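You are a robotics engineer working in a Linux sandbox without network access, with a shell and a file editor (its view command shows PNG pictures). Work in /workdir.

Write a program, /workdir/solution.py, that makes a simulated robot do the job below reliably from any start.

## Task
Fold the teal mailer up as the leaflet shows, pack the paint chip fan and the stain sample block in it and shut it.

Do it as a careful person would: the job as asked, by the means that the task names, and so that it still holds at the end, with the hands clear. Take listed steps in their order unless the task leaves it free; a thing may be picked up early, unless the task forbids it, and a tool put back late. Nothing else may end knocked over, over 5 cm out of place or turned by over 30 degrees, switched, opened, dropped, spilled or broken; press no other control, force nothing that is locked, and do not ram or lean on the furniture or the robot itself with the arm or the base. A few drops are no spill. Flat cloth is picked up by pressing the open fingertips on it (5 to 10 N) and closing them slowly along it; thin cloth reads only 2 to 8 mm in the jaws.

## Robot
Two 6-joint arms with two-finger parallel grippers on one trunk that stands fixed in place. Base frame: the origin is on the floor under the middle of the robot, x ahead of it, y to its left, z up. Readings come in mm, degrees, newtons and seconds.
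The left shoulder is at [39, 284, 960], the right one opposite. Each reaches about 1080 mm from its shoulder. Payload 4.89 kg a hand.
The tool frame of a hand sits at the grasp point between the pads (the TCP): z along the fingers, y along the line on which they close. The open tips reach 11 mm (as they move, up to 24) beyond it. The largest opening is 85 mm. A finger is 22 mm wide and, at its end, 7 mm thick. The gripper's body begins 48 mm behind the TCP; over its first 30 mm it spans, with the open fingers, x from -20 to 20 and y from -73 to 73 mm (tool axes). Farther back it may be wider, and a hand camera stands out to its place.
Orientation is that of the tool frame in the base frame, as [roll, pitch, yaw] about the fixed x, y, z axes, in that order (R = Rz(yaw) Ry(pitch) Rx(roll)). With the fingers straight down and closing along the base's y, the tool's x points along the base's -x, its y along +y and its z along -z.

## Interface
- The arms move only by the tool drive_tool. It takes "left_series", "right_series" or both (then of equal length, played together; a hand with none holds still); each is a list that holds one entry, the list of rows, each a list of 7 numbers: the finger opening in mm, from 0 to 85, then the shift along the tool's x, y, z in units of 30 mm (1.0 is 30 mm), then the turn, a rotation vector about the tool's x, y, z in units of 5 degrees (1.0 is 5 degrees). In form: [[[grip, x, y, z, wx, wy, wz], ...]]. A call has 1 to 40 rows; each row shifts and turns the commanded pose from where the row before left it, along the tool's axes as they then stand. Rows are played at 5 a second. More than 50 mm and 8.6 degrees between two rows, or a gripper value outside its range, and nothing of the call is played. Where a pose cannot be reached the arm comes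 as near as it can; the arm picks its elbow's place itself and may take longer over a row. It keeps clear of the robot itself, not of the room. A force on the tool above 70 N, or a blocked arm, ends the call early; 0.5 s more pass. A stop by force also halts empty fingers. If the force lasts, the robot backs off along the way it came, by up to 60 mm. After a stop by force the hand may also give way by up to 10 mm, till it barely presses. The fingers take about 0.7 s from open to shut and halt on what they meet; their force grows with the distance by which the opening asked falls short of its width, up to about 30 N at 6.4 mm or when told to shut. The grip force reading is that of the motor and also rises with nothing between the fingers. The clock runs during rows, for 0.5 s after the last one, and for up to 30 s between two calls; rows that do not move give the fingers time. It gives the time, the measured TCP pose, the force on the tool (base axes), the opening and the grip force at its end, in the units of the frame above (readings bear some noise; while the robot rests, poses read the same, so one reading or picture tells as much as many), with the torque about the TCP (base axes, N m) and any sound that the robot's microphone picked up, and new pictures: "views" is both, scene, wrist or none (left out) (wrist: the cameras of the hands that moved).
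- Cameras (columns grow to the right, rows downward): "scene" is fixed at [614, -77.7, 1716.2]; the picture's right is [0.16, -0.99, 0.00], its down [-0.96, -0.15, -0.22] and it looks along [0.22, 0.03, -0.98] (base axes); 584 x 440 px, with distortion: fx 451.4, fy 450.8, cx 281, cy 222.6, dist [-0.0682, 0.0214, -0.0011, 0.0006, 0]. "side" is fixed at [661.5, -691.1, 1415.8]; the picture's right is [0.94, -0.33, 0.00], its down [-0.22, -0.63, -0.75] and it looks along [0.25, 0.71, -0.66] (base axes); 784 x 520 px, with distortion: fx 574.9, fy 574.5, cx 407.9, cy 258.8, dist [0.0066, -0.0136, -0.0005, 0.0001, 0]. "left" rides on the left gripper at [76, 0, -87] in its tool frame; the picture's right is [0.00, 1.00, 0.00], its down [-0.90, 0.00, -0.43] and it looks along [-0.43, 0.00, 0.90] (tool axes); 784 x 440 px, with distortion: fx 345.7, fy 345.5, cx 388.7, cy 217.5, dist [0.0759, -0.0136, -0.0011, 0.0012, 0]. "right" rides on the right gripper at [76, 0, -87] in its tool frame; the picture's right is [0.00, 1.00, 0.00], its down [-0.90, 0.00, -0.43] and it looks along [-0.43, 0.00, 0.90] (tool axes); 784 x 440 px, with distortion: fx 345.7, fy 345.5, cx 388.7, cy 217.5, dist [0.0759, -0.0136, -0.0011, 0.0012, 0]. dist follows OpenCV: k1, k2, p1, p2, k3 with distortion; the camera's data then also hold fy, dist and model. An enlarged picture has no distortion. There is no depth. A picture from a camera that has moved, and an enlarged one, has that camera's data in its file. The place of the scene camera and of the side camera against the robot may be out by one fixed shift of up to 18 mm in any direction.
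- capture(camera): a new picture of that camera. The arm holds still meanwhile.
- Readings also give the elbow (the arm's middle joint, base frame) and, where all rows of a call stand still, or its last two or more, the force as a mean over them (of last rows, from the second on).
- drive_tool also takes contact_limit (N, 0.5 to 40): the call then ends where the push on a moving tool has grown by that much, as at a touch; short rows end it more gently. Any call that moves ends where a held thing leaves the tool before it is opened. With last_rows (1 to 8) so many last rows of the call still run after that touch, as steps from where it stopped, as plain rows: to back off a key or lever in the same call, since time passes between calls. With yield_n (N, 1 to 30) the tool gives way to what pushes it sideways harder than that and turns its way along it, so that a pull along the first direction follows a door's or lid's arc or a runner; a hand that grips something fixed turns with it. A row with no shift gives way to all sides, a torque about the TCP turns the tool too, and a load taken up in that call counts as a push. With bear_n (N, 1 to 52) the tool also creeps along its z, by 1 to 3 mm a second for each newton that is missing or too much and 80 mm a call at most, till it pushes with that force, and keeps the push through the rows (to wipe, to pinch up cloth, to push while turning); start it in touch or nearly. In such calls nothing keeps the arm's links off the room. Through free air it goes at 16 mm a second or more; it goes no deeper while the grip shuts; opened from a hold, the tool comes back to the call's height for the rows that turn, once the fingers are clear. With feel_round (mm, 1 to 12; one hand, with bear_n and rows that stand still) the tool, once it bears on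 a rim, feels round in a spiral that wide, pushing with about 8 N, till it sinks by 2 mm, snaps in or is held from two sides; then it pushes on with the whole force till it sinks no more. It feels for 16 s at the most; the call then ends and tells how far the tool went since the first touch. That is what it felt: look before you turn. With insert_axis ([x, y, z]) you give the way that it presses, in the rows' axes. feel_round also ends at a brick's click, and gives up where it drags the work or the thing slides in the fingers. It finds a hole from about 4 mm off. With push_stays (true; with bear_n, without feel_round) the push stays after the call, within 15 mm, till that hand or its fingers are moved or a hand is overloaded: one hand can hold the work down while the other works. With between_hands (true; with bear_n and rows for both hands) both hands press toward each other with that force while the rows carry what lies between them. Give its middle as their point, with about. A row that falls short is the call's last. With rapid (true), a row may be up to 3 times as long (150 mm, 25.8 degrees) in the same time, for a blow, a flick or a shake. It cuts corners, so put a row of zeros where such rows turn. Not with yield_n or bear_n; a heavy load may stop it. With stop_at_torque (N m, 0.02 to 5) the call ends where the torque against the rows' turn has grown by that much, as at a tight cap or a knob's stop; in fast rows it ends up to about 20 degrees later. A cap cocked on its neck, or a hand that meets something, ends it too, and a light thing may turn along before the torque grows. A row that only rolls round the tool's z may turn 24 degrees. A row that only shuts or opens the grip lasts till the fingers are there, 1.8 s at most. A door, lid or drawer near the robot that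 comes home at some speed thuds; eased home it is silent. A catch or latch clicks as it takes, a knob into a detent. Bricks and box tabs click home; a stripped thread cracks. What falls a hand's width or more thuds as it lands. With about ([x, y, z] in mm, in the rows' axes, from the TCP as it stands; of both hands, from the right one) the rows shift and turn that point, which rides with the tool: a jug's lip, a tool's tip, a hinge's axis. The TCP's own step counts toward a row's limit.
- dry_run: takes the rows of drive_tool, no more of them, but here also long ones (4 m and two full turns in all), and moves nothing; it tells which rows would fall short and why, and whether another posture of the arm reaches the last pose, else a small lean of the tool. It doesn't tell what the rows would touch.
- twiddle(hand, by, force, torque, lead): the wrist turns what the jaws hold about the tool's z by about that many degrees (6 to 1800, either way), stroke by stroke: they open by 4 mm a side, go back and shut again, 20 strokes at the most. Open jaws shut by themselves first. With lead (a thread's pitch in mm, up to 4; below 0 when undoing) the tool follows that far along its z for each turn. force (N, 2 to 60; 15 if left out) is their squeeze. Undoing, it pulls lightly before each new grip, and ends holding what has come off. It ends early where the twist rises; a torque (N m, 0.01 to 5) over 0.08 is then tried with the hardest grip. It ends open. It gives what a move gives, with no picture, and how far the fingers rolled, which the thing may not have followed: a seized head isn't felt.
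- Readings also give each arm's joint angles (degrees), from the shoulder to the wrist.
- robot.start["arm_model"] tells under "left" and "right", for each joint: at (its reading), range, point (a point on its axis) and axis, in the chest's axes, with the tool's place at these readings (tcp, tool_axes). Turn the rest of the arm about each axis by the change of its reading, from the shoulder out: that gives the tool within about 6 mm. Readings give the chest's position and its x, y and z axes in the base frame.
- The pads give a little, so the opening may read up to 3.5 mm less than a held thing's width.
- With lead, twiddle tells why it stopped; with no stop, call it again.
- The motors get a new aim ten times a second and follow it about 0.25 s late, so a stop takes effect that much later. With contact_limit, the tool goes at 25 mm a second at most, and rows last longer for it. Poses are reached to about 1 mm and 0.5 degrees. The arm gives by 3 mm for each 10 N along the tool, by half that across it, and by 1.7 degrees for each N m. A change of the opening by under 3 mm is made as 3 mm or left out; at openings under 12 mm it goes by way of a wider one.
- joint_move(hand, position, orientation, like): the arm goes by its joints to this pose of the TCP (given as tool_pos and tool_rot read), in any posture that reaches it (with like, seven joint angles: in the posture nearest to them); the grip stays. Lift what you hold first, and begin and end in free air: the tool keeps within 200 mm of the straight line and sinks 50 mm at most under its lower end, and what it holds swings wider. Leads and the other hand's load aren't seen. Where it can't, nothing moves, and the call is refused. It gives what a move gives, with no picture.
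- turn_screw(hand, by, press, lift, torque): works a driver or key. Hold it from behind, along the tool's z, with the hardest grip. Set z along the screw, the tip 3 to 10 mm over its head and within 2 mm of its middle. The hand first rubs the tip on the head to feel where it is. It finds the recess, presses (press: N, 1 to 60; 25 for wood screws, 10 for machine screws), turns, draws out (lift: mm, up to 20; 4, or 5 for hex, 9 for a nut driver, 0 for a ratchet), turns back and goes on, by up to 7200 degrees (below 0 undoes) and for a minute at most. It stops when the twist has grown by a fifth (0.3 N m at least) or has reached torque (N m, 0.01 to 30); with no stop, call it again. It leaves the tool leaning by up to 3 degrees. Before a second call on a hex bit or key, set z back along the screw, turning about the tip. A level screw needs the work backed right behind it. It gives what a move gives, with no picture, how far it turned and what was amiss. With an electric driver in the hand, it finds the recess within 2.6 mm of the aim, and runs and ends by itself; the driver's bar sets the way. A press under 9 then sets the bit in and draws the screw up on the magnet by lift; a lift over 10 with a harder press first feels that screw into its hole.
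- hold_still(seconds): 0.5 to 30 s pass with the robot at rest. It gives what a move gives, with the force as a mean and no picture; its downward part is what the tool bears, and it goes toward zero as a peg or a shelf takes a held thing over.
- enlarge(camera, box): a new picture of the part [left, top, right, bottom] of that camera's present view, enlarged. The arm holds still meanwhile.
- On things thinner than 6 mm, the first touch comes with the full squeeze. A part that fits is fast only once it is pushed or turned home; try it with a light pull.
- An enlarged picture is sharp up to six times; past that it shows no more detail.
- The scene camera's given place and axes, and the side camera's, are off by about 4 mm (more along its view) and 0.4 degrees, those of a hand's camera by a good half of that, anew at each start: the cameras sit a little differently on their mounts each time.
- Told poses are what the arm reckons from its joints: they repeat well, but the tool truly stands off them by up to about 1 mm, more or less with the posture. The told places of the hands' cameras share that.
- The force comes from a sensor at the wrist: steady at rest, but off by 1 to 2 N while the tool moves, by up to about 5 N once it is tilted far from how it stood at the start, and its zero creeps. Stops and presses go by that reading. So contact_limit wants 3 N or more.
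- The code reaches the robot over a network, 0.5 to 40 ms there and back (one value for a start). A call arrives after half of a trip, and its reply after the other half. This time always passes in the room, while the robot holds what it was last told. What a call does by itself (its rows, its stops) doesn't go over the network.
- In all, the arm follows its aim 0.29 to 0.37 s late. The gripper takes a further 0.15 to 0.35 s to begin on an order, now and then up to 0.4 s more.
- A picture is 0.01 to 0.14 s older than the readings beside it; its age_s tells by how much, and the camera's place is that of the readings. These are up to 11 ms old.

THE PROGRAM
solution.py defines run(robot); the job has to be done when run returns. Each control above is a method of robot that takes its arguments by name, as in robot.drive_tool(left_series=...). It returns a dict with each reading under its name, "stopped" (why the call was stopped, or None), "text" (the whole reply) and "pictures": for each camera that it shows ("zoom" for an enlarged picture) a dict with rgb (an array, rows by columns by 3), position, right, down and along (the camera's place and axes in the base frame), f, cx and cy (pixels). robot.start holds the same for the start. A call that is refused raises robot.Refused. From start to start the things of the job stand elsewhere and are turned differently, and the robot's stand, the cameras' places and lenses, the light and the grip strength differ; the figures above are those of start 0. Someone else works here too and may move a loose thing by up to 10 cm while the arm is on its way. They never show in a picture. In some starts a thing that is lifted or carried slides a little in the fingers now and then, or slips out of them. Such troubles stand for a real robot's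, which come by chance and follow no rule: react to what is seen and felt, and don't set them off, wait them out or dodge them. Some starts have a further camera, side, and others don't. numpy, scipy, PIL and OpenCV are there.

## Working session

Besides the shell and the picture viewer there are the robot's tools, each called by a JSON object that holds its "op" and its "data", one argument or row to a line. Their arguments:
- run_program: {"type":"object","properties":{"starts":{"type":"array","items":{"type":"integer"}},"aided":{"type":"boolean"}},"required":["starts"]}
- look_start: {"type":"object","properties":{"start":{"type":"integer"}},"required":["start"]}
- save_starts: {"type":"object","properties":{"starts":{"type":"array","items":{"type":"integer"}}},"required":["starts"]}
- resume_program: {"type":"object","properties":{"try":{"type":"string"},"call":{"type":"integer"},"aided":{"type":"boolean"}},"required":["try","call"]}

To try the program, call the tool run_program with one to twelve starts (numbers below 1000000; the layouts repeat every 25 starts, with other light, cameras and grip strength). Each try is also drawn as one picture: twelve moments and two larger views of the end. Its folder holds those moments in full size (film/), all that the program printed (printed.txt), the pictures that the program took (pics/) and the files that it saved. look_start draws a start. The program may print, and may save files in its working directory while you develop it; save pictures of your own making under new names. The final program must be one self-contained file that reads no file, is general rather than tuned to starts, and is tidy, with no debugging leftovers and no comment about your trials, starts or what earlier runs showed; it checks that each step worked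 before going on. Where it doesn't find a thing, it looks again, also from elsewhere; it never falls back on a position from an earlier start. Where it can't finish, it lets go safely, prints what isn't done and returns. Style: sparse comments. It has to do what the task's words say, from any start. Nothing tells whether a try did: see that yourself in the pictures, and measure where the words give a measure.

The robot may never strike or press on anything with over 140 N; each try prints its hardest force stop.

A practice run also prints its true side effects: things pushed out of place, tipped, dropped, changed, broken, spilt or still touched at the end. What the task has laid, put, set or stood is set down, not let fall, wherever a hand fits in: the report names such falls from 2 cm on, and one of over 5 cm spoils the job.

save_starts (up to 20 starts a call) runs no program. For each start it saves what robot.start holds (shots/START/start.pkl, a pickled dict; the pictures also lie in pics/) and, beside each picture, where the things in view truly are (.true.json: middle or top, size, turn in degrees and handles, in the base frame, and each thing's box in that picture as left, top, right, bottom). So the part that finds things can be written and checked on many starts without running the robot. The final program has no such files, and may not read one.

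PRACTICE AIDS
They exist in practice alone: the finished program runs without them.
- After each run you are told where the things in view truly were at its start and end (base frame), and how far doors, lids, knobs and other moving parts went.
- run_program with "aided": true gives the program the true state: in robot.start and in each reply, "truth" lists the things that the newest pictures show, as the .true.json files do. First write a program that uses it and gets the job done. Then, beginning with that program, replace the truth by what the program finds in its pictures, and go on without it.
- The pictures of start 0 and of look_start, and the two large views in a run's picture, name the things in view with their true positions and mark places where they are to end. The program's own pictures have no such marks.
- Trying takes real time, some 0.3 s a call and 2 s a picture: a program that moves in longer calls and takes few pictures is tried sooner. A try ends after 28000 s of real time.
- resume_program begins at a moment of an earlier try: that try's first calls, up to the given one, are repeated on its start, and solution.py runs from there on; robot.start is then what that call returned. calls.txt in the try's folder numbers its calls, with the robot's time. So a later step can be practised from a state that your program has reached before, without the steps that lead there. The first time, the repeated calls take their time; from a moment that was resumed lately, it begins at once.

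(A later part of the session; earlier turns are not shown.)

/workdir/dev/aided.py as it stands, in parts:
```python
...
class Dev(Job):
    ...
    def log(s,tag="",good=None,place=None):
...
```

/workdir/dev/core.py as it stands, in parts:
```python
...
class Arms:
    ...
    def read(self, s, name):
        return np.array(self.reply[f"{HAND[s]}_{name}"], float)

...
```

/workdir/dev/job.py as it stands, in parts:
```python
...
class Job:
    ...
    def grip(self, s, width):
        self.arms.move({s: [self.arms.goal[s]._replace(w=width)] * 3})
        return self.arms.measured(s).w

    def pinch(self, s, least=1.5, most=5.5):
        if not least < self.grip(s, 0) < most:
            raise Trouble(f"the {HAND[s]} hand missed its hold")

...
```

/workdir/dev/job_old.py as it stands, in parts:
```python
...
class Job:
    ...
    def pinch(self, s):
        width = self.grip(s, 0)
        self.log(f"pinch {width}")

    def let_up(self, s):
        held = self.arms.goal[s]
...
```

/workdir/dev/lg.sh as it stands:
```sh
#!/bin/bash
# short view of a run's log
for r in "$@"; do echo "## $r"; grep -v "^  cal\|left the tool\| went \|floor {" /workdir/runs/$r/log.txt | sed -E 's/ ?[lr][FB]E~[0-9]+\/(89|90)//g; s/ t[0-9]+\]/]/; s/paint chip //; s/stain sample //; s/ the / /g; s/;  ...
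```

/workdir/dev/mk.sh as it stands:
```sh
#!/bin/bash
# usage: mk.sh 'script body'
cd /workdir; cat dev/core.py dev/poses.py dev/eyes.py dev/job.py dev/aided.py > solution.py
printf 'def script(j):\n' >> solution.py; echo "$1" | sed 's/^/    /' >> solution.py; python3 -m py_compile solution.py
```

View /workdir/runs/050_start7/film.png

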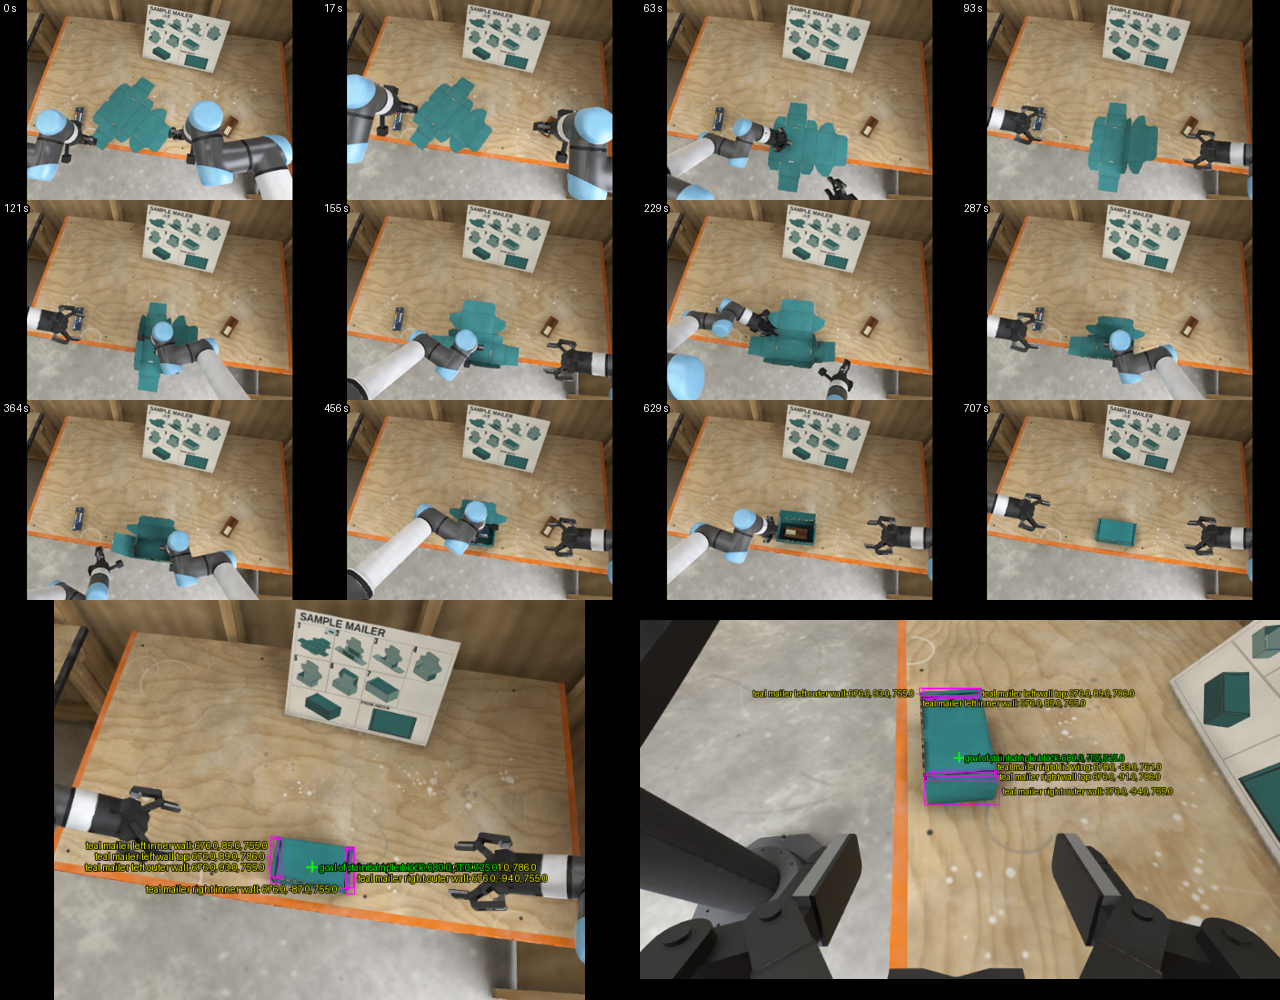

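{"op": "run_program", "data": {
  "starts": [0,1,2,4,6,8],
  "aided": true
}}

```text
start 0: the program ran to its end; ended at 790 s after 311 calls; force stops 0; side effects: none; picture: runs/051_start0/film.png
truly, at the start (base frame, mm): teal mailer middle [762.0, -62.0, 723.0], turned -126.0 degrees; paint chip fan middle [820.0, 295.0, 731.0], turned 5.0 degrees; teal mailer inside top [765.0, -64.0, 725.0], turned -126.0 degrees; stain sample block middle [888.0, -322.0, 731.0], turned -148.0 degrees; teal mailer right inner wall middle [649.0, -219.0, 723.0], turned to -0.0 degrees (shut 90.0, open 0.0); teal mailer right wall top middle [668.0, -192.0, 723.0], turned to -0.0 degrees (shut 90.0, open 0.0); teal mailer right outer wall middle [689.0, -163.0, 723.0], turned to -0.0 degrees (shut 90.0, open 0.0); teal mailer right front ear middle [630.0, -106.0, 723.0], turned to -0.0 degrees (shut 90.0, open 0.0); teal mailer left front ear middle [762.0, 77.0, 723.0], turned to -0.0 degrees (shut 90.0, open 0.0); teal mailer right back ear middle [762.0, -201.0, 723.0], turned to 0.0 degrees (shut 90.0, open 0.0); teal mailer front wall middle [695.0, -14.0, 723.0], turned to 0.0 degrees (shut 90.0, open 0.0); teal mailer right lid wing middle [834.0, -243.0, 723.0], turned to 0.0 degrees (shut 90.0, open 0.0); teal mailer left outer wall middle [835.0, 39.0, 723.0], turned to -0.0 degrees (shut 90.0, open 0.0); teal mailer left wall top middle [855.0, 68.0, 723.0], turned to -0.0 degrees (shut 90.0, open 0.0); teal mailer left inner wall middle [875.0, 95.0, 723.0], turned to -0.0 degrees (shut 90.0, open 0.0); teal mailer back wall middle [829.0, -111.0, 723.0], turned to -0.0 degrees (shut 90.0, open 0.0)
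truly, at the end (base frame, mm): teal mailer middle [705.0, -1.0, 723.0], turned -90.0 degrees; paint chip fan middle [701.0, 0.0, 734.0], turned 89.0 degrees; teal mailer inside top [709.0, -1.0, 725.0], turned -90.0 degrees; stain sample block middle [700.0, 0.0, 751.0], turned 90.0 degrees; teal mailer left wall top middle [706.0, 89.0, 786.0], turned to 92.6 degrees (shut 90.0, open 0.0); teal mailer right wall top middle [705.0, -91.0, 786.0], turned to 92.9 degrees (shut 90.0, open 0.0); teal mailer left outer wall middle [706.0, 93.0, 755.0], turned to 89.6 degrees (shut 90.0, open 0.0); teal mailer left front ear middle [676.0, 89.0, 754.0], turned to 89.4 degrees (shut 90.0, open 0.0); teal mailer left lid wing middle [707.0, 81.0, 761.0], turned to 89.0 degrees (shut 90.0, open 0.0); teal mailer left inner wall middle [706.0, 85.0, 756.0], turned to 86.7 degrees (shut 90.0, open 0.0); teal mailer right outer wall middle [705.0, -95.0, 755.0], turned to 89.6 degrees (shut 90.0, open 0.0); teal mailer left back ear middle [734.0, 89.0, 753.0], turned to 89.5 degrees (shut 90.0, open 0.0); teal mailer right front ear middle [675.0, -91.0, 754.0], turned to 89.4 degrees (shut 90.0, open 0.0); teal mailer right lid wing middle [706.0, -83.0, 761.0], turned to 89.0 degrees (shut 90.0, open 0.0); teal mailer right inner wall middle [705.0, -87.0, 756.0], turned to 86.4 degrees (shut 90.0, open 0.0); teal mailer right back ear middle [733.0, -91.0, 753.0], turned to 89.5 degrees (shut 90.0, open 0.0)
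truly, parts that move: teal mailer right inner wall turns from 90 (shut) to 0 (open) degrees: -0 at the start, -1.2 to 110 on the way, 86.4 at the end; teal mailer right wall top turns from 90 (shut) to 0 (open) degrees: -0 at the start, -1.1 to 99.3 on the way, 92.9 at the end; teal mailer right outer wall turns from 90 (shut) to 0 (open) degrees: -0 at the start, -1.2 to 90.4 on the way, 89.6 at the end; teal mailer right front ear turns from 90 (shut) to 0 (open) degrees: -0 at the start, -0 to 127.4 on the way, 89.4 at the end; teal mailer left front ear turns from 90 (shut) to 0 (open) degrees: -0 at the start, -0 to 169.1 on the way, 89.4 at the end; teal mailer right back ear turns from 90 (shut) to 0 (open) degrees: 0 at the start, -10.3 to 127.9 on the way, 89.5 at the end; teal mailer front wall turns from 90 (shut) to 0 (open) degrees: 0 at the start, 0 to 129 on the way, 89.3 at the end; teal mailer right lid wing turns from 90 (shut) to 0 (open) degrees: 0 at the start, 0 to 172 on the way, 89 at the end
DONE

start 1: the program ran to its end; ended at 775 s after 297 calls; force stops 0; side effects: none; picture: runs/051_start1/film.png
truly, at the start (base frame, mm): teal mailer middle [735.0, 26.0, 723.0], turned -120.0 degrees; paint chip fan middle [960.0, 214.0, 731.0], turned 24.0 degrees; teal mailer inside top [738.0, 24.0, 725.0], turned -120.0 degrees; stain sample block middle [702.0, -297.0, 731.0], turned 110.0 degrees; teal mailer left front ear middle [719.0, 164.0, 723.0], turned to -0.0 degrees (shut 90.0, open 0.0); teal mailer left inner wall middle [830.0, 195.0, 723.0], turned to -0.0 degrees (shut 90.0, open 0.0); teal mailer left wall top middle [813.0, 165.0, 723.0], turned to -0.0 degrees (shut 90.0, open 0.0); teal mailer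 left outer wall middle [796.0, 135.0, 723.0], turned to -0.0 degrees (shut 90.0, open 0.0); teal mailer right inner wall middle [639.0, -143.0, 723.0], turned to -0.0 degrees (shut 90.0, open 0.0); teal mailer front wall middle [663.0, 67.0, 723.0], turned to 0.0 degrees (shut 90.0, open 0.0); teal mailer right wall top middle [656.0, -113.0, 723.0], turned to -0.0 degrees (shut 90.0, open 0.0); teal mailer left back ear middle [861.0, 84.0, 723.0], turned to 0.0 degrees (shut 90.0, open 0.0); teal mailer right front ear middle [608.0, -32.0, 723.0], turned to -0.0 degrees (shut 90.0, open 0.0); teal mailer right outer wall middle [673.0, -83.0, 723.0], turned to -0.0 degrees (shut 90.0, open 0.0); teal mailer right back ear middle [750.0, -112.0, 723.0], turned to 0.0 degrees (shut 90.0, open 0.0); teal mailer back wall middle [807.0, -15.0, 723.0], turned to -0.0 degrees (shut 90.0, open 0.0)
truly, at the end (base frame, mm): teal mailer middle [705.0, -1.0, 723.0], turned -91.0 degrees; paint chip fan middle [702.0, 0.0, 734.0], turned 91.0 degrees; teal mailer inside top [709.0, -1.0, 725.0], turned -91.0 degrees; stain sample block middle [700.0, 0.0, 751.0], turned 89.0 degrees; teal mailer left wall top middle [706.0, 89.0, 786.0], turned to 93.3 degrees (shut 90.0, open 0.0); teal mailer right wall top middle [704.0, -92.0, 786.0], turned to 92.4 degrees (shut 90.0, open 0.0); teal mailer left outer wall middle [706.0, 92.0, 755.0], turned to 89.6 degrees (shut 90.0, open 0.0); teal mailer left front ear middle [677.0, 89.0, 754.0], turned to 89.4 degrees (shut 90.0, open 0.0); teal mailer left lid wing middle [707.0, 81.0, 761.0], turned to 89.0 degrees (shut 90.0, open 0.0); teal mailer left inner wall middle [706.0, 85.0, 755.0], turned to 86.0 degrees (shut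 90.0, open 0.0); teal mailer right outer wall middle [703.0, -95.0, 755.0], turned to 89.6 degrees (shut 90.0, open 0.0); teal mailer left back ear middle [734.0, 88.0, 753.0], turned to 89.5 degrees (shut 90.0, open 0.0); teal mailer right front ear middle [674.0, -91.0, 754.0], turned to 89.4 degrees (shut 90.0, open 0.0); teal mailer right lid wing middle [705.0, -84.0, 761.0], turned to 89.0 degrees (shut 90.0, open 0.0); teal mailer right inner wall middle [704.0, -88.0, 756.0], turned to 86.9 degrees (shut 90.0, open 0.0); teal mailer right back ear middle [732.0, -92.0, 753.0], turned to 89.5 degrees (shut 90.0, open 0.0)
truly, parts that move: teal mailer left front ear turns from 90 (shut) to 0 (open) degrees: -0 at the start, -0 to 167.4 on the way, 89.4 at the end; teal mailer left inner wall turns from 90 (shut) to 0 (open) degrees: -0 at the start, -1.3 to 109 on the way, 86 at the end; teal mailer left wall top turns from 90 (shut) to 0 (open) degrees: -0 at the start, -1.2 to 99.5 on the way, 93.3 at the end; teal mailer left outer wall turns from 90 (shut) to 0 (open) degrees: -0 at the start, -0 to 90.4 on the way, 89.6 at the end; teal mailer right inner wall turns from 90 (shut) to 0 (open) degrees: -0 at the start, -1.2 to 109.7 on the way, 86.9 at the end; teal mailer front wall turns from 90 (shut) to 0 (open) degrees: 0 at the start, 0 to 129.9 on the way, 89.3 at the end; teal mailer right wall top turns from 90 (shut) to 0 (open) degrees: -0 at the start, -1 to 98.9 on the way, 92.4 at the end; teal mailer left back ear turns from 90 (shut) to 0 (open) degrees: 0 at the start, -12.1 to 171.5 on the way, 89.5 at the end
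DONE

start 2: the program ran to its end; ended at 734 s after 274 calls; force stops 0; side effects: none; picture: runs/051_start2/film.png
truly, at the start (base frame, mm): teal mailer middle [771.0, 37.0, 723.0], turned -72.0 degrees; paint chip fan middle [674.0, 390.0, 731.0], turned 56.0 degrees; teal mailer inside top [775.0, 38.0, 725.0], turned -72.0 degrees; stain sample block middle [768.0, -239.0, 731.0], turned -39.0 degrees; teal mailer right front ear middle [728.0, -95.0, 723.0], turned to -0.0 degrees (shut 90.0, open 0.0); teal mailer right wall top middle [820.0, -115.0, 723.0], turned to -0.0 degrees (shut 90.0, open 0.0); teal mailer right inner wall middle [831.0, -148.0, 723.0], turned to -0.0 degrees (shut 90.0, open 0.0); teal mailer right outer wall middle [809.0, -82.0, 723.0], turned to -0.0 degrees (shut 90.0, open 0.0); teal mailer front wall middle [692.0, 11.0, 723.0], turned to 0.0 degrees (shut 90.0, open 0.0); teal mailer right back ear middle [883.0, -45.0, 723.0], turned to 0.0 degrees (shut 90.0, open 0.0); teal mailer left inner wall middle [711.0, 221.0, 723.0], turned to -0.0 degrees (shut 90.0, open 0.0); teal mailer left front ear middle [659.0, 119.0, 723.0], turned to -0.0 degrees (shut 90.0, open 0.0); teal mailer left wall top middle [722.0, 189.0, 723.0], turned to -0.0 degrees (shut 90.0, open 0.0); teal mailer left outer wall middle [732.0, 156.0, 723.0], turned to -0.0 degrees (shut 90.0, open 0.0); teal mailer back wall middle [850.0, 62.0, 723.0], turned to -0.0 degrees (shut 90.0, open 0.0); teal mailer right lid wing middle [960.0, -13.0, 723.0], turned to 0.0 degrees (shut 90.0, open 0.0)
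truly, at the end (base frame, mm): teal mailer middle [672.0, 1.0, 723.0], turned -93.0 degrees; paint chip fan middle [668.0, -1.0, 734.0], turned 88.0 degrees; teal mailer inside top [676.0, 0.0, 725.0], turned -93.0 degrees; stain sample block middle [667.0, 2.0, 751.0], turned 88.0 degrees; teal mailer left wall top middle [676.0, 91.0, 786.0], turned to 93.5 degrees (shut 90.0, open 0.0); teal mailer right wall top middle [668.0, -90.0, 786.0], turned to 93.0 degrees (shut 90.0, open 0.0); teal mailer left outer wall middle [676.0, 94.0, 755.0], turned to 89.6 degrees (shut 90.0, open 0.0); teal mailer left front ear middle [647.0, 92.0, 754.0], turned to 89.4 degrees (shut 90.0, open 0.0); teal mailer left lid wing middle [677.0, 83.0, 761.0], turned to 89.0 degrees (shut 90.0, open 0.0); teal mailer left inner wall middle [676.0, 87.0, 755.0], turned to 85.8 degrees (shut 90.0, open 0.0); teal mailer right outer wall middle [668.0, -93.0, 755.0], turned to 89.6 degrees (shut 90.0, open 0.0); teal mailer left back ear middle [704.0, 89.0, 753.0], turned to 89.5 degrees (shut 90.0, open 0.0); teal mailer right lid wing middle [670.0, -82.0, 761.0], turned to 89.0 degrees (shut 90.0, open 0.0); teal mailer right front ear middle [638.0, -88.0, 754.0], turned to 89.4 degrees (shut 90.0, open 0.0); teal mailer right inner wall middle [668.0, -86.0, 756.0], turned to 86.4 degrees (shut 90.0, open 0.0); teal mailer right back ear middle [696.0, -91.0, 753.0], turned to 89.5 degrees (shut 90.0, open 0.0)
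truly, parts that move: teal mailer right front ear turns from 90 (shut) to 0 (open) degrees: -0 at the start, -0 to 127.3 on the way, 89.4 at the end; teal mailer right wall top turns from 90 (shut) to 0 (open) degrees: -0 at the start, -1.1 to 98.6 on the way, 93 at the end; teal mailer right inner wall turns from 90 (shut) to 0 (open) degrees: -0 at the start, -1 to 105.9 on the way, 86.4 at the end; teal mailer right outer wall turns from 90 (shut) to 0 (open) degrees: -0 at the start, -0 to 90.4 on the way, 89.6 at the end; teal mailer front wall turns from 90 (shut) to 0 (open) degrees: 0 at the start, 0 to 130.2 on the way, 89.2 at the end; teal mailer right back ear turns from 90 (shut) to 0 (open) degrees: 0 at the start, -12.3 to 127 on the way, 89.5 at the end; teal mailer left inner wall turns from 90 (shut) to 0 (open) degrees: -0 at the start, -1 to 107.9 on the way, 85.8 at the end; teal mailer left front ear turns from 90 (shut) to 0 (open) degrees: -0 at the start, -0 to 169 on the way, 89.4 at the end
DONE

start 4: the program ran to its end; ended at 719 s after 264 calls; force stops 0; side effects: none; picture: runs/051_start4/film.png
truly, at the start (base frame, mm): teal mailer middle [711.0, -12.0, 723.0], turned -68.0 degrees; paint chip fan middle [829.0, 332.0, 731.0], turned -61.0 degrees; teal mailer inside top [715.0, -11.0, 725.0], turned -68.0 degrees; stain sample block middle [682.0, -302.0, 731.0], turned -166.0 degrees; teal mailer left inner wall middle [640.0, 168.0, 723.0], turned to -0.0 degrees (shut 90.0, open 0.0); teal mailer left wall top middle [653.0, 137.0, 723.0], turned to -0.0 degrees (shut 90.0, open 0.0); teal mailer right front ear middle [677.0, -147.0, 723.0], turned to -0.0 degrees (shut 90.0, open 0.0); teal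 mailer left outer wall middle [665.0, 104.0, 723.0], turned to -0.0 degrees (shut 90.0, open 0.0); teal mailer left back ear middle [746.0, 123.0, 723.0], turned to 0.0 degrees (shut 90.0, open 0.0); teal mailer right inner wall middle [783.0, -192.0, 723.0], turned to -0.0 degrees (shut 90.0, open 0.0); teal mailer right wall top middle [770.0, -161.0, 723.0], turned to -0.0 degrees (shut 90.0, open 0.0); teal mailer front wall middle [635.0, -42.0, 723.0], turned to 0.0 degrees (shut 90.0, open 0.0); teal mailer right outer wall middle [758.0, -128.0, 723.0], turned to -0.0 degrees (shut 90.0, open 0.0); teal mailer left front ear middle [594.0, 63.0, 723.0], turned to -0.0 degrees (shut 90.0, open 0.0); teal mailer left lid wing middle [826.0, 146.0, 723.0], turned to 0.0 degrees (shut 90.0, open 0.0); teal mailer right back ear middle [829.0, -87.0, 723.0], turned to 0.0 degrees (shut 90.0, open 0.0)
truly, at the end (base frame, mm): teal mailer middle [671.0, -2.0, 723.0], turned -91.0 degrees; paint chip fan middle [668.0, -2.0, 734.0], turned -92.0 degrees; teal mailer inside top [675.0, -2.0, 725.0], turned -91.0 degrees; stain sample block middle [667.0, 0.0, 751.0], turned -92.0 degrees; teal mailer left wall top middle [673.0, 88.0, 786.0], turned to 93.2 degrees (shut 90.0, open 0.0); teal mailer right wall top middle [669.0, -92.0, 786.0], turned to 92.5 degrees (shut 90.0, open 0.0); teal mailer left outer wall middle [673.0, 91.0, 755.0], turned to 89.6 degrees (shut 90.0, open 0.0); teal mailer left front ear middle [643.0, 88.0, 754.0], turned to 89.4 degrees (shut 90.0, open 0.0); teal mailer left lid wing middle [674.0, 80.0, 761.0], turned to 89.0 degrees (shut 90.0, open 0.0); teal mailer left inner wall middle [673.0, 84.0, 755.0], turned to 86.2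 degrees (shut 90.0, open 0.0); teal mailer right outer wall middle [669.0, -96.0, 755.0], turned to 89.6 degrees (shut 90.0, open 0.0); teal mailer left back ear middle [701.0, 87.0, 753.0], turned to 89.5 degrees (shut 90.0, open 0.0); teal mailer right lid wing middle [671.0, -85.0, 761.0], turned to 89.0 degrees (shut 90.0, open 0.0); teal mailer right front ear middle [640.0, -92.0, 754.0], turned to 89.4 degrees (shut 90.0, open 0.0); teal mailer right inner wall middle [669.0, -89.0, 756.0], turned to 86.8 degrees (shut 90.0, open 0.0); teal mailer right back ear middle [697.0, -93.0, 753.0], turned to 89.5 degrees (shut 90.0, open 0.0)
truly, parts that move: teal mailer left inner wall turns from 90 (shut) to 0 (open) degrees: -0 at the start, -1 to 109.2 on the way, 86.2 at the end; teal mailer left wall top turns from 90 (shut) to 0 (open) degrees: -0 at the start, -0.9 to 99.5 on the way, 93.2 at the end; teal mailer right front ear turns from 90 (shut) to 0 (open) degrees: -0 at the start, -0 to 125 on the way, 89.4 at the end; teal mailer left outer wall turns from 90 (shut) to 0 (open) degrees: -0 at the start, -1 to 90.4 on the way, 89.6 at the end; teal mailer left back ear turns from 90 (shut) to 0 (open) degrees: 0 at the start, -10.9 to 172 on the way, 89.5 at the end; teal mailer right inner wall turns from 90 (shut) to 0 (open) degrees: -0 at the start, -1.1 to 109.4 on the way, 86.8 at the end; teal mailer right wall top turns from 90 (shut) to 0 (open) degrees: -0 at the start, -1.1 to 98.9 on the way, 92.5 at the end; teal mailer front wall turns from 90 (shut) to 0 (open) degrees: 0 at the start, 0 to 129 on the way, 89.3 at the end
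DONE

start 6: the program ran to its end; ended at 737 s after 273 calls; force stops 0; side effects: none; picture: runs/051_start6/film.png
truly, at the start (base frame, mm): teal mailer middle [861.0, 42.0, 723.0], turned 114.0 degrees; paint chip fan middle [776.0, 315.0, 731.0], turned 32.0 degrees; teal mailer inside top [858.0, 41.0, 725.0], turned 114.0 degrees; stain sample block middle [753.0, -357.0, 731.0], turned 164.0 degrees; teal mailer tuck flap middle [641.0, -57.0, 723.0], turned to -0.0 degrees (shut 90.0, open 0.0); teal mailer left lid wing middle [755.0, -121.0, 723.0], turned to 0.0 degrees (shut 90.0, open 0.0); teal mailer right inner wall middle [782.0, 219.0, 723.0], turned to -0.0 degrees (shut 90.0, open 0.0); teal mailer right lid wing middle [668.0, 70.0, 723.0], turned to 0.0 degrees (shut 90.0, open 0.0); teal mailer right back ear middle [741.0, 111.0, 723.0], turned to 0.0 degrees (shut 90.0, open 0.0); teal mailer right wall top middle [796.0, 188.0, 723.0], turned to -0.0 degrees (shut 90.0, open 0.0); teal mailer lid middle [712.0, -25.0, 723.0], turned to -0.0 degrees (shut 90.0, open 0.0); teal mailer right outer wall middle [810.0, 156.0, 723.0], turned to -0.0 degrees (shut 90.0, open 0.0); teal mailer left back ear middle [833.0, -94.0, 723.0], turned to 0.0 degrees (shut 90.0, open 0.0); teal mailer back wall middle [786.0, 8.0, 723.0], turned to -0.0 degrees (shut 90.0, open 0.0); teal mailer right front ear middle [889.0, 178.0, 723.0], turned to -0.0 degrees (shut 90.0, open 0.0)
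truly, at the end (base frame, mm): teal mailer middle [700.0, -2.0, 723.0], turned -91.0 degrees; paint chip fan middle [697.0, -3.0, 734.0], turned -91.0 degrees; teal mailer inside top [704.0, -2.0, 725.0], turned -91.0 degrees; stain sample block middle [697.0, -4.0, 751.0], turned 89.0 degrees; teal mailer left wall top middle [702.0, 88.0, 786.0], turned to 93.4 degrees (shut 90.0, open 0.0); teal mailer right wall top middle [698.0, -92.0, 786.0], turned to 92.9 degrees (shut 90.0, open 0.0); teal mailer left outer wall middle [702.0, 92.0, 755.0], turned to 89.6 degrees (shut 90.0, open 0.0); teal mailer left front ear middle [673.0, 89.0, 754.0], turned to 89.4 degrees (shut 90.0, open 0.0); teal mailer left lid wing middle [703.0, 81.0, 761.0], turned to 89.0 degrees (shut 90.0, open 0.0); teal mailer left inner wall middle [702.0, 85.0, 755.0], turned to 85.9 degrees (shut 90.0, open 0.0); teal mailer left back ear middle [730.0, 88.0, 753.0], turned to 89.5 degrees (shut 90.0, open 0.0); teal mailer right outer wall middle [698.0, -95.0, 755.0], turned to 89.6 degrees (shut 90.0, open 0.0); teal mailer right front ear middle [669.0, -91.0, 754.0], turned to 89.4 degrees (shut 90.0, open 0.0); teal mailer right lid wing middle [700.0, -84.0, 761.0], turned to 89.0 degrees (shut 90.0, open 0.0); teal mailer right inner wall middle [699.0, -88.0, 756.0], turned to 86.4 degrees (shut 90.0, open 0.0); teal mailer right back ear middle [727.0, -92.0, 753.0], turned to 89.5 degrees (shut 90.0, open 0.0)
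truly, parts that move: teal mailer tuck flap turns from 90 (shut) to 0 (open) degrees: -0 at the start, -0 to 112.9 on the way, 88.1 at the end; teal mailer left lid wing turns from 90 (shut) to 0 (open) degrees: 0 at the start, 0 to 172 on the way, 89 at the end; teal mailer right inner wall turns from 90 (shut) to 0 (open) degrees: -0 at the start, -1.3 to 108.7 on the way, 86.4 at the end; teal mailer right lid wing turns from 90 (shut) to 0 (open) degrees: 0 at the start, 0 to 172 on the way, 89 at the end; teal mailer right back ear turns from 90 (shut) to 0 (open) degrees: 0 at the start, -10.5 to 127 on the way, 89.5 at the end; teal mailer right wall top turns from 90 (shut) to 0 (open) degrees: -0 at the start, -1.1 to 98.5 on the way, 92.9 at the end; teal mailer lid turns from 90 (shut) to 0 (open) degrees: -0 at the start, -46.1 to 91.5 on the way, 91.5 at the end; teal mailer right outer wall turns from 90 (shut) to 0 (open) degrees: -0 at the start, -1.3 to 90.4 on the way, 89.6 at the end
DONE

start 8: the program ran to its end; ended at 738 s after 278 calls; force stops 0; side effects: none; picture: runs/051_start8/film.png
truly, at the start (base frame, mm): teal mailer middle [770.0, 24.0, 723.0], turned -60.0 degrees; paint chip fan middle [751.0, 344.0, 731.0], turned -124.0 degrees; teal mailer inside top [773.0, 26.0, 725.0], turned -60.0 degrees; stain sample block middle [658.0, -323.0, 731.0], turned -83.0 degrees; teal mailer left inner wall middle [672.0, 191.0, 723.0], turned to -0.0 degrees (shut 90.0, open 0.0); teal mailer left wall top middle [689.0, 162.0, 723.0], turned to -0.0 degrees (shut 90.0, open 0.0); teal mailer left outer wall middle [707.0, 132.0, 723.0], turned to -0.0 degrees (shut 90.0, open 0.0); teal mailer left back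 ear middle [783.0, 162.0, 723.0], turned to 0.0 degrees (shut 90.0, open 0.0); teal mailer right front ear middle [757.0, -114.0, 723.0], turned to -0.0 degrees (shut 90.0, open 0.0); teal mailer front wall middle [699.0, -18.0, 723.0], turned to 0.0 degrees (shut 90.0, open 0.0); teal mailer left lid wing middle [859.0, 198.0, 723.0], turned to 0.0 degrees (shut 90.0, open 0.0); teal mailer left front ear middle [643.0, 80.0, 723.0], turned to -0.0 degrees (shut 90.0, open 0.0)
truly, at the end (base frame, mm): teal mailer middle [670.0, -2.0, 723.0], turned -90.0 degrees; paint chip fan middle [668.0, -5.0, 734.0], turned 89.0 degrees; teal mailer inside top [674.0, -2.0, 725.0], turned -90.0 degrees; stain sample block middle [668.0, -2.0, 751.0], turned -91.0 degrees; teal mailer left wall top middle [671.0, 89.0, 786.0], turned to 93.4 degrees (shut 90.0, open 0.0); teal mailer right wall top middle [670.0, -92.0, 786.0], turned to 93.0 degrees (shut 90.0, open 0.0); teal mailer left outer wall middle [671.0, 92.0, 755.0], turned to 89.6 degrees (shut 90.0, open 0.0); teal mailer left front ear middle [642.0, 89.0, 754.0], turned to 89.4 degrees (shut 90.0, open 0.0); teal mailer left lid wing middle [673.0, 81.0, 761.0], turned to 89.0 degrees (shut 90.0, open 0.0); teal mailer left inner wall middle [671.0, 85.0, 755.0], turned to 85.9 degrees (shut 90.0, open 0.0); teal mailer right outer wall middle [670.0, -95.0, 755.0], turned to 89.6 degrees (shut 90.0, open 0.0); teal mailer left back ear middle [699.0, 88.0, 753.0], turned to 89.5 degrees (shut 90.0, open 0.0); teal mailer right front ear middle [640.0, -91.0, 754.0], turned to 89.4 degrees (shut 90.0, open 0.0); teal mailer right lid wing middle [671.0, -84.0, 761.0], turned to 89.0 degrees (shut 90.0,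 open 0.0); teal mailer right inner wall middle [670.0, -88.0, 755.0], turned to 86.3 degrees (shut 90.0, open 0.0); teal mailer right back ear middle [698.0, -92.0, 753.0], turned to 89.5 degrees (shut 90.0, open 0.0)
truly, parts that move: teal mailer left inner wall turns from 90 (shut) to 0 (open) degrees: -0 at the start, -0.8 to 105.5 on the way, 85.9 at the end; teal mailer left wall top turns from 90 (shut) to 0 (open) degrees: -0 at the start, -1.1 to 99.4 on the way, 93.4 at the end; teal mailer left outer wall turns from 90 (shut) to 0 (open) degrees: -0 at the start, -1.1 to 90.4 on the way, 89.6 at the end; teal mailer left back ear turns from 90 (shut) to 0 (open) degrees: 0 at the start, -11.2 to 171 on the way, 89.5 at the end; teal mailer right front ear turns from 90 (shut) to 0 (open) degrees: -0 at the start, -0 to 125.7 on the way, 89.4 at the end; teal mailer front wall turns from 90 (shut) to 0 (open) degrees: 0 at the start, 0 to 129.6 on the way, 89.2 at the end; teal mailer left lid wing turns from 90 (shut) to 0 (open) degrees: 0 at the start, 0 to 170.4 on the way, 89 at the end; teal mailer left front ear turns from 90 (shut) to 0 (open) degrees: -0 at the start, -0 to 170.1 on the way, 89.4 at the end
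DONE
```

```bash
cd /workdir && cat > dev/odd.sh <<'E'
#!/bin/bash
# what was unusual in runs: troubles, stops, repeated steps, squeezes, low scores
for r in "$@"; do f=/workdir/runs/$r/log.txt
echo "## $r sq:$(grep -E 'squeezed|heard|== roll|== lock' $f | sed -E 's/.*squeezed ([0-9]+).* ([0-9]+N).*/\1/; s/.*heard: (.).*/\1/; s/.*==.*/|/' | tr '\n' ' ') $(grep -m1 -oE '[0-9]+N' $f) min-close $(grep closely $f | grep -oE ' 0\.[0-9]+' | sort | head -1) tray $(grep 'in tray' $f | grep -oE ' 0\.[0-9][0-9] ' | tr -d '\n')"
grep -E "rouble|TROUBLE|misfit|^  \[" $f | grep -v "left the tool" | cut -c1-130
grep -oE "== [a-z ]+" $f | uniq -d
done
E
chmod +x dev/odd.sh; dev/odd.sh 050_start{7,15,23} 051_start{0,1,2,4,6,8}; grep -h "rolled" runs/05[01]_start*/log.txt | cut -c1-90
```

```text
## 050_start7 sq:16 c 19 | 16 c 20 |  36N min-close  0.57 tray  0.51  0.68 
## 050_start15 sq:16 21 c | c 16 |  42N min-close  0.59 tray  0.50  0.69 
[31 t65] trouble the left hand missed its hold|r[-1  3 38]|[-1  0] -0 
== fold the back wall 
## 050_start23 sq:17 c 20 | 17 c |  38N min-close  0.64 tray  0.49  0.68 
## 051_start0 sq:25 18 18 16 20 c | 18 c 19 |  27N min-close  0.19 tray  0.46  0.04  0.69 
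== pack the stain sample block 
## 051_start1 sq:31 17 18 c | 27 19 c 19 |  18N min-close  0.59 tray  0.50  0.68 
## 051_start2 sq:17 c | 17 c 18 |  26N min-close  0.65 tray  0.47  0.68 
## 051_start4 sq:34 20 21 c | 34 19 c 19 |  19N min-close  0.66 tray  0.53  0.69 
## 051_start6 sq:16 20 c | 17 c |  33N min-close  0.60 tray  0.48  0.67 
## 051_start8 sq:16 c | 16 c |  30N min-close  0.21 tray  0.49  0.69 
[102 t276] rolled|[0 2] 0 F=86 rT=98 rI=58
[153 t407] rolled|[0 2] -1 lT=99 lI=55
[90 t241] rolled|[-1  2] 0 F=86 rT=98 rI=56
[142 t372] rolled|[0 2] -1 lT=99 lI=55
[90 t248] rolled|r[ 1 -3  5]|[0 2] 1 F=86 rT=98 rI=56
[139 t382] rolled|[1 1] -1 lT=99 lI=56
[108 t275] rolled|[2 3] 1 F=87 rT=99 rI=53
[167 t422] rolled|[0 2] -1 lT=99 lI=54
[123 t308] rolled|r[ 2 -1  5]|[0 1] 1 F=86 rT=99 rI=54
[175 t445] rolled|[-1  2] -2 lT=99 lI=53
[107 t278] rolled|[-1  2] 1 F=86 rT=99 rI=55
[155 t408] rolled|[0 1] -1 lT=99 lI=56
[90 t244] rolled|r[ 1 -2  5]|[1 0] 1 F=86 rT=99 rI=54
[142 t382] rolled|l[-3 -1  4]|[0 1] -1 lT=99 lI=53
[108 t280] rolled|[0 3] 1 F=86 rT=98 rI=56
[157 t414] rolled|[1 1] -1 lT=99 lI=56
[108 t281] rolled|[0 2] 1 F=86 rT=98 rI=55
[155 t410] rolled|[-1  1] -2 lT=99 lI=53
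```

```bash
cd /workdir && sed -n 1,16p runs/050_start15/log.txt | cut -c1-160 | grep -v cal; echo; grep -nE "closely|locate|went|tray|placed|left the tool|heard: [^c]|== (pack|move)" runs/051_start0/log.txt | cut -c1-130; echo; grep -E "closely|locate|went|== (pack|move)" runs/051_start8/log.txt | cut -c1-130; sed -n 24,34p runs/050_start15/calls.txt | cut -c1-200
```

```text
[7 t11] survey bench -2.6 edge 569.5|[-1  2] -0 
[10 t14] locate paint chip fan 0.61 err [-1.  5.] 0
[13 t17] locate stain sample block 0.62 err [-2.  0.] 1
[18 t26] floor [ 1.2 -0.1]|[-1  2] -0 
[25 t46] == slide the blank to the edge (off [2 0] 1; )|[-1  0] -0 
[31 t65] trouble the left hand missed its hold|r[-1  3 38]|[-1  0] -0 
[37 t79] == fold the back wall (off [-1 -9] 0; )|[0 1] -1 
[44 t107] back|r[-1  3 38]|l[0 9 7]|[0 0] -1 B=141 L=-46 lBE=-11 rBE=-11
[51 t124] == fold the back wall (off [ 0 -1] -0; )|[0 1] -1 B=64 L=-20
[56 t143] front|r[ 1 -6  0]|l[-4  0 39]|[0 1] -1 F=128 B=64 L=-20
[62 t156] == fold the front wall (off [0 1] -0; )|[-1  1] -0 F=64 B=64 L=-20
[70 t177] == turn the mailer (off [1 4] 0; )|[-1  0] -0 
[76 t199] front ear|l[-3 -3 39]|[-1  0] -0 F=63 B=58 L=-20 rFE=125
[80 t212] back ear|l[-3 -3 38]|[-1  0] -0 F=62 B=66 L=-20 rFE=63 rBE=126

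3:[10 t14] locate paint chip fan 0.56 err [-4. -1.] 0
4:[13 t16] locate stain sample block 0.64 err [ 2. -3.] -1
5:[15 t22] closely stain sample block 0.71 err [ 0. -0.] 0
6:[17 t24] closely stain sample block 0.74 err [ 0. -0.] 0
7:  (21) stain sample block went 54 to z14
8:  (22) stain sample block went 14 to z0
9:[26 t42] == move the stain sample block aside (off [0 0] 0; )|[-1  1] -0 
10:[29 t47] locate stain sample block 0.64 err [ 2. -2.] 0
23:  [104] stopped in row 2 (right hand): the held thing left the tool; the comma
24:  [106] stopped in row 2 (right hand): the held thing left the tool; the comma
39:  [166] stopped in row 2 (left hand): the held thing left the tool; the comman
47:[192 t474] == slide the tray onto the bench (off [-1  1] 0; rFE~82/89)|[0 0] -0 
48:[194 t480] closely paint chip fan 0.61 err [-0. -1.] 0
49:[196 t482] closely paint chip fan 0.63 err [-0. -1.] 0
50:  (200) paint chip fan went 325 to z78
51:  (201) paint chip fan went 44 to z34
52:  (202) paint chip fan went 16 to z18
53:[202 t498] placed|[0 0] -0 
54:  (203) paint chip fan went 15 to z3
55:[207 t506] == pack the paint chip fan (off [1 4] 1; )|[0 0] -0 
56:[207 t506] in tray paint chip fan 0.46 [ 9.9 -3.2  2.6] err [-11.   1.] 0
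57:[209 t511] closely stain sample block 0.71 err [-2. -2.] 0
58:[211 t513] closely stain sample block 0.73 err [-1. -2.] 0
59:  [215] stopped in row 5 (right hand): the held thing left the tool; the comma
60:[215 t520] trouble stopped in row 5 (right hand): the held thing left the tool; the commanded pose is now the measured one|[0 0
61:[220 t528] == pack the stain sample block (off [0 0] 0; )|[-1  0] -0 
62:[220 t528] in tray stain sample block 0.04 [ -2.6 -34.   20.6] err [ 197. -371.] -8
63:[223 t534] locate stain sample block 0.64 err [ 0. -2.] 0
64:[225 t539] closely stain sample block 0.71 err [-2. -2.] 0
65:  (226) stain sample block went 98 to z0
66:[227 t541] closely stain sample block 0.20 err [-58.  -6.] 0
67:[229 t545] closely stain sample block 0.19 err [-53.  -2.] 0
68:[232 t550] locate stain sample block 0.66 err [ 0. -3.] 0
69:[234 t556] closely stain sample block 0.71 err [-2. -2.] 0
70:[236 t558] closely stain sample block 0.75 err [-1. -2.] 0
71:  (240) stain sample block went 403 to z77
72:  (241) stain sample block went 43 to z34
73:  (242) stain sample block went 13 to z21
74:[242 t575] placed|[-1  2] 0 
75:[247 t582] == pack the stain sample block (off [0 6] 0; rFE~82/89)|[0 0] -0 
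76:[247 t582] in tray stain sample block 0.69 [-2.1 -4.  20.6] err [1. 0.] 0

[10 t14] locate paint chip fan 0.52 err [1. 1.] 0
[12 t19] closely paint chip fan 0.66 err [-2.  0.] 0
[14 t22] closely paint chip fan 0.64 err [-1. -0.] 0
  (18) paint chip fan went 19 to z14
  (19) paint chip fan went 14 to z0
[23 t40] == move the paint chip fan aside (off [0 0] 0; )|[-1 -1] 0 
[26 t46] locate paint chip fan 0.56 err [-0.  3.] 0
[29 t48] locate stain sample block 0.72 err [1. 1.] 0
[180 t465] closely paint chip fan 0.62 err [ 1. -0.] 0
[182 t467] closely paint chip fan 0.63 err [ 1. -0.] 0
  (186) paint chip fan went 368 to z76
  (187) paint chip fan went 43 to z33
  (188) paint chip fan went 16 to z17
  (189) paint chip fan went 14 to z3
[193 t494] == pack the paint chip fan (off [0 3] 0; lFE~80/89 lBE~80/89 rFE~82/89 rBE~82/89)|[-1  0] -0 
[195 t499] closely stain sample block 0.75 err [1. 2.] 0
  (196) stain sample block went 92 to z0
[197 t501] closely stain sample block 0.21 err [-7.  1.] 7
[199 t504] closely stain sample block 0.67 err [1. 0.] 0
[201 t508] closely stain sample block 0.74 err [1. 2.] 0
[203 t510] closely stain sample block 0.74 err [0. 2.] 0
  (207) stain sample block went 322 to z77
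  (208) stain sample block went 43 to z34
[214 t532] == pack the stain sample block (off [0 5] 0; lFE~81/89 lBE~80/89 rFE~82/89 rBE~82/89)|[-1  0] 0 
24 45.6 s capture
25 45.7 s capture
26 53.3 s drive_tool
27 55.2 s drive_tool
28 57.5 s drive_tool
29 62.2 s drive_tool
30 63.3 s drive_tool
31 65.3 s drive_tool
32 67.2 s drive_tool
33 68.9 s drive_tool
34 75.9 s drive_tool
```

```bash
cd /workdir && python3 - <<'E'
import re
s=open('dev/job.py').read()
s=s.replace('''        if not least < self.grip(s, 0) < most:
            raise''','''        width = self.grip(s, 0)
        self.log(f"pinch {width:.1f} {self.arms.read(s, 'grasp_force'):.0f}N")
        if not least < width < most:
            raise''')
open('dev/job.py','w').write(s)
E
dev/mk.sh "resume(j,'050_start15',25,'fold the back'); j.limit=2; j.stop='turn the right'; j.do()"; ls runs/050_start15 | head -30 | tr '\n' ' '
```

```text
calls.txt film film.png log.txt pics printed.txt solution.py state_025.pkl state_037.pkl state_051.pkl state_062.pkl state_070.pkl state_089.pkl state_119.pkl state_138.pkl state_167.pkl state_175.pkl state_190.pkl state_205.pkl state_217.pkl state_229.pkl state_244.pkl state_256.pkl state_269.pkl view_01.pkl view_02.pkl view_03.pkl view_04.pkl view_05.pkl view_06.pkl 
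```

{"op": "resume_program", "data": {
  "try": "050_start15",
  "call": 25,
  "aided": true
}}

```text
start 15: the program ran to its end; ended at 177 s after 45 calls; force stops 0; side effects: none; picture: runs/052_start15/film.png
truly, at the start (base frame, mm): teal mailer middle [798.0, 17.0, 723.0], turned 22.0 degrees; paint chip fan middle [690.0, 387.0, 731.0], turned 155.0 degrees; teal mailer inside top [797.0, 20.0, 725.0], turned 22.0 degrees; stain sample block middle [839.0, -242.0, 731.0], turned 131.0 degrees; teal mailer tuck flap middle [707.0, 241.0, 723.0], turned to -0.0 degrees (shut 90.0, open 0.0); teal mailer left lid wing middle [639.0, 129.0, 723.0], turned to 0.0 degrees (shut 90.0, open 0.0); teal mailer lid middle [736.0, 169.0, 723.0], turned to -0.0 degrees (shut 90.0, open 0.0); teal mailer left back ear middle [663.0, 50.0, 723.0], turned to 0.0 degrees (shut 90.0, open 0.0); teal mailer back wall middle [767.0, 94.0, 723.0], turned to -0.0 degrees (shut 90.0, open 0.0); teal mailer right lid wing middle [834.0, 208.0, 723.0], turned to 0.0 degrees (shut 90.0, open 0.0); teal mailer left outer wall middle [682.0, -30.0, 723.0], turned to -0.0 degrees (shut 90.0, open 0.0); teal mailer left wall top middle [650.0, -43.0, 723.0], turned to -0.0 degrees (shut 90.0, open 0.0); teal mailer left inner wall middle [618.0, -56.0, 723.0], turned to -0.0 degrees (shut 90.0, open 0.0); teal mailer right back ear middle [872.0, 135.0, 723.0], turned to 0.0 degrees (shut 90.0, open 0.0)
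truly, at the end (base frame, mm): teal mailer middle [589.0, -1.0, 723.0], turned -90.0 degrees; paint chip fan middle [690.0, 387.0, 731.0], turned 155.0 degrees; teal mailer inside top [593.0, -1.0, 725.0], turned -90.0 degrees; stain sample block middle [839.0, -242.0, 731.0], turned 131.0 degrees; teal mailer right inner wall middle [589.0, -195.0, 724.0], turned to -0.0 degrees (shut 90.0, open 0.0); teal mailer left inner wall middle [589.0, 193.0, 724.0], turned to 0.0 degrees (shut 90.0, open 0.0); teal mailer right wall top middle [589.0, -161.0, 724.0], turned to -0.0 degrees (shut 90.0, open 0.0); teal mailer right front ear middle [524.0, -114.0, 751.0], turned to 0.0 degrees (shut 90.0, open 0.0); teal mailer left lid wing middle [711.0, 104.0, 811.0], turned to 8.2 degrees (shut 90.0, open 0.0); teal mailer right lid wing middle [712.0, -106.0, 808.0], turned to 0.0 degrees (shut 90.0, open 0.0); teal mailer left wall top middle [589.0, 159.0, 724.0], turned to 0.0 degrees (shut 90.0, open 0.0); teal mailer left front ear middle [524.0, 112.0, 751.0], turned to 0.0 degrees (shut 90.0, open 0.0); teal mailer right back ear middle [657.0, -114.0, 749.0], turned to -1.1 degrees (shut 90.0, open 0.0); teal mailer right outer wall middle [589.0, -126.0, 724.0], turned to 0.0 degrees (shut 90.0, open 0.0); teal mailer left outer wall middle [589.0, 124.0, 724.0], turned to 0.1 degrees (shut 90.0, open 0.0); teal mailer left back ear middle [657.0, 111.0, 749.0], turned to -1.1 degrees (shut 90.0, open 0.0)
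truly, parts that move: teal mailer tuck flap turns from 90 (shut) to 0 (open) degrees: -0 at the start, -0 to 0.2 on the way, 0.2 at the end; teal mailer left lid wing turns from 90 (shut) to 0 (open) degrees: 0 at the start, 0 to 29.3 on the way, 8.2 at the end; teal mailer lid turns from 90 (shut) to 0 (open) degrees: -0 at the start, -43.3 to -0 on the way, -18.4 at the end; teal mailer left back ear turns from 90 (shut) to 0 (open) degrees: 0 at the start, -6.6 to 0 on the way, -1.1 at the end; teal mailer back wall turns from 90 (shut) to 0 (open) degrees: -0 at the start, -0 to 138.6 on the way, 57.8 at the end; teal mailer right lid wing turns from 90 (shut) to 0 (open) degrees: 0 at the start, 0 to 0 on the way, 0 at the end; teal mailer left outer wall turns from 90 (shut) to 0 (open) degrees: -0 at the start, -0.6 to 0.2 on the way, 0.1 at the end; teal mailer left wall top turns from 90 (shut) to 0 (open) degrees: -0 at the start, -0 to -0 on the way, 0 at the end
TROUBLE turn the mailer stop
```

```bash
cd /workdir && dev/lg.sh 052_start15; cat runs/052_start15/calls.txt | sed -n '24,36p'
```

```text
## 052_start15
[31] pinch 0.0 34N|r[ 0  3 38]|[-1  0] -0 
[31] trouble left hand missed its hold|r[ 0  3 38]|[-1  0] -0 
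[37] == fold back wall (off [ -2 -10] 0)|[0 1] -1 
[43] pinch 2.9 38N|r[-1  3 38]|[0 0] -1 lW=29
[44] back|r[-1 -2 38]|l[1 8 5]|[ 0 -1] 1 B=139 L=-43 lBE=-7 rBE=-7
[51] == fold back wall (off [ 0 -2] 0)|[0 1] -0 B=63 L=-19
[56] front|r[ 2 -5  2]|l[-2 -1 37]|[0 1] -0 F=128 B=63 L=-19
[62] == fold front wall (off [-1  1] -0; T~-7/0)|[-1  1] -0 F=64 B=63 L=-19
[65] pinch 2.9 38N|[-1 -1] -0 F=78 B=61 L=-19
[70] == turn mailer (off [2 4] 0)|[-1  0] -0 
TROUBLE turn mailer stop
24 45.6 s capture
25 45.7 s capture
26 53.0 s drive_tool
27 54.9 s drive_tool
28 57.2 s drive_tool
29 61.9 s drive_tool
30 63.0 s drive_tool
31 65.0 s drive_tool
32 66.9 s drive_tool
33 68.6 s drive_tool
34 75.7 s drive_tool
35 78.3 s drive_tool
36 78.3 s capture
```

```bash
cd /workdir && dev/mk.sh "resume(j,'050_start15',25,'fold the back'); m=j.near
def L(t):
    p=j.arms.measured(m); g=j.arms.goal[m]
    j.robot.capture(camera='left'); j.log(f'{t} err {(p.p-g.p)@j.box.R} rot {Rotation.from_matrix(g.R.T@p.R).as_rotvec(degrees=True)} w{p.w:.0f} J{j.arms.read(m,\"joint angles\")}')
j.hold_down(-m, on_base(0, -12, 0, -40)); L('held')
j.arrive(m, shifted(on_wing(m, 0, 0, 50, 60), [m * 80, 40, 70])); L('arrived'); say(str(j.box.local(j.arms.goal[m].p))+str(shifted(on_wing(m, 0, 0, 50, 60), [m * 80, 40, 70]).p))
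j.go({m: [shifted(on_wing(m, 0, 0, 40, 60), [m * 55, 30, 6]), on_wing(m, *BACK_FOLD[0], 60)]}, step=20); L('in'); say(j.arms.reply['text'][:600])
j.grip(m,0); L('shut')"
```

```text
(no output)
```

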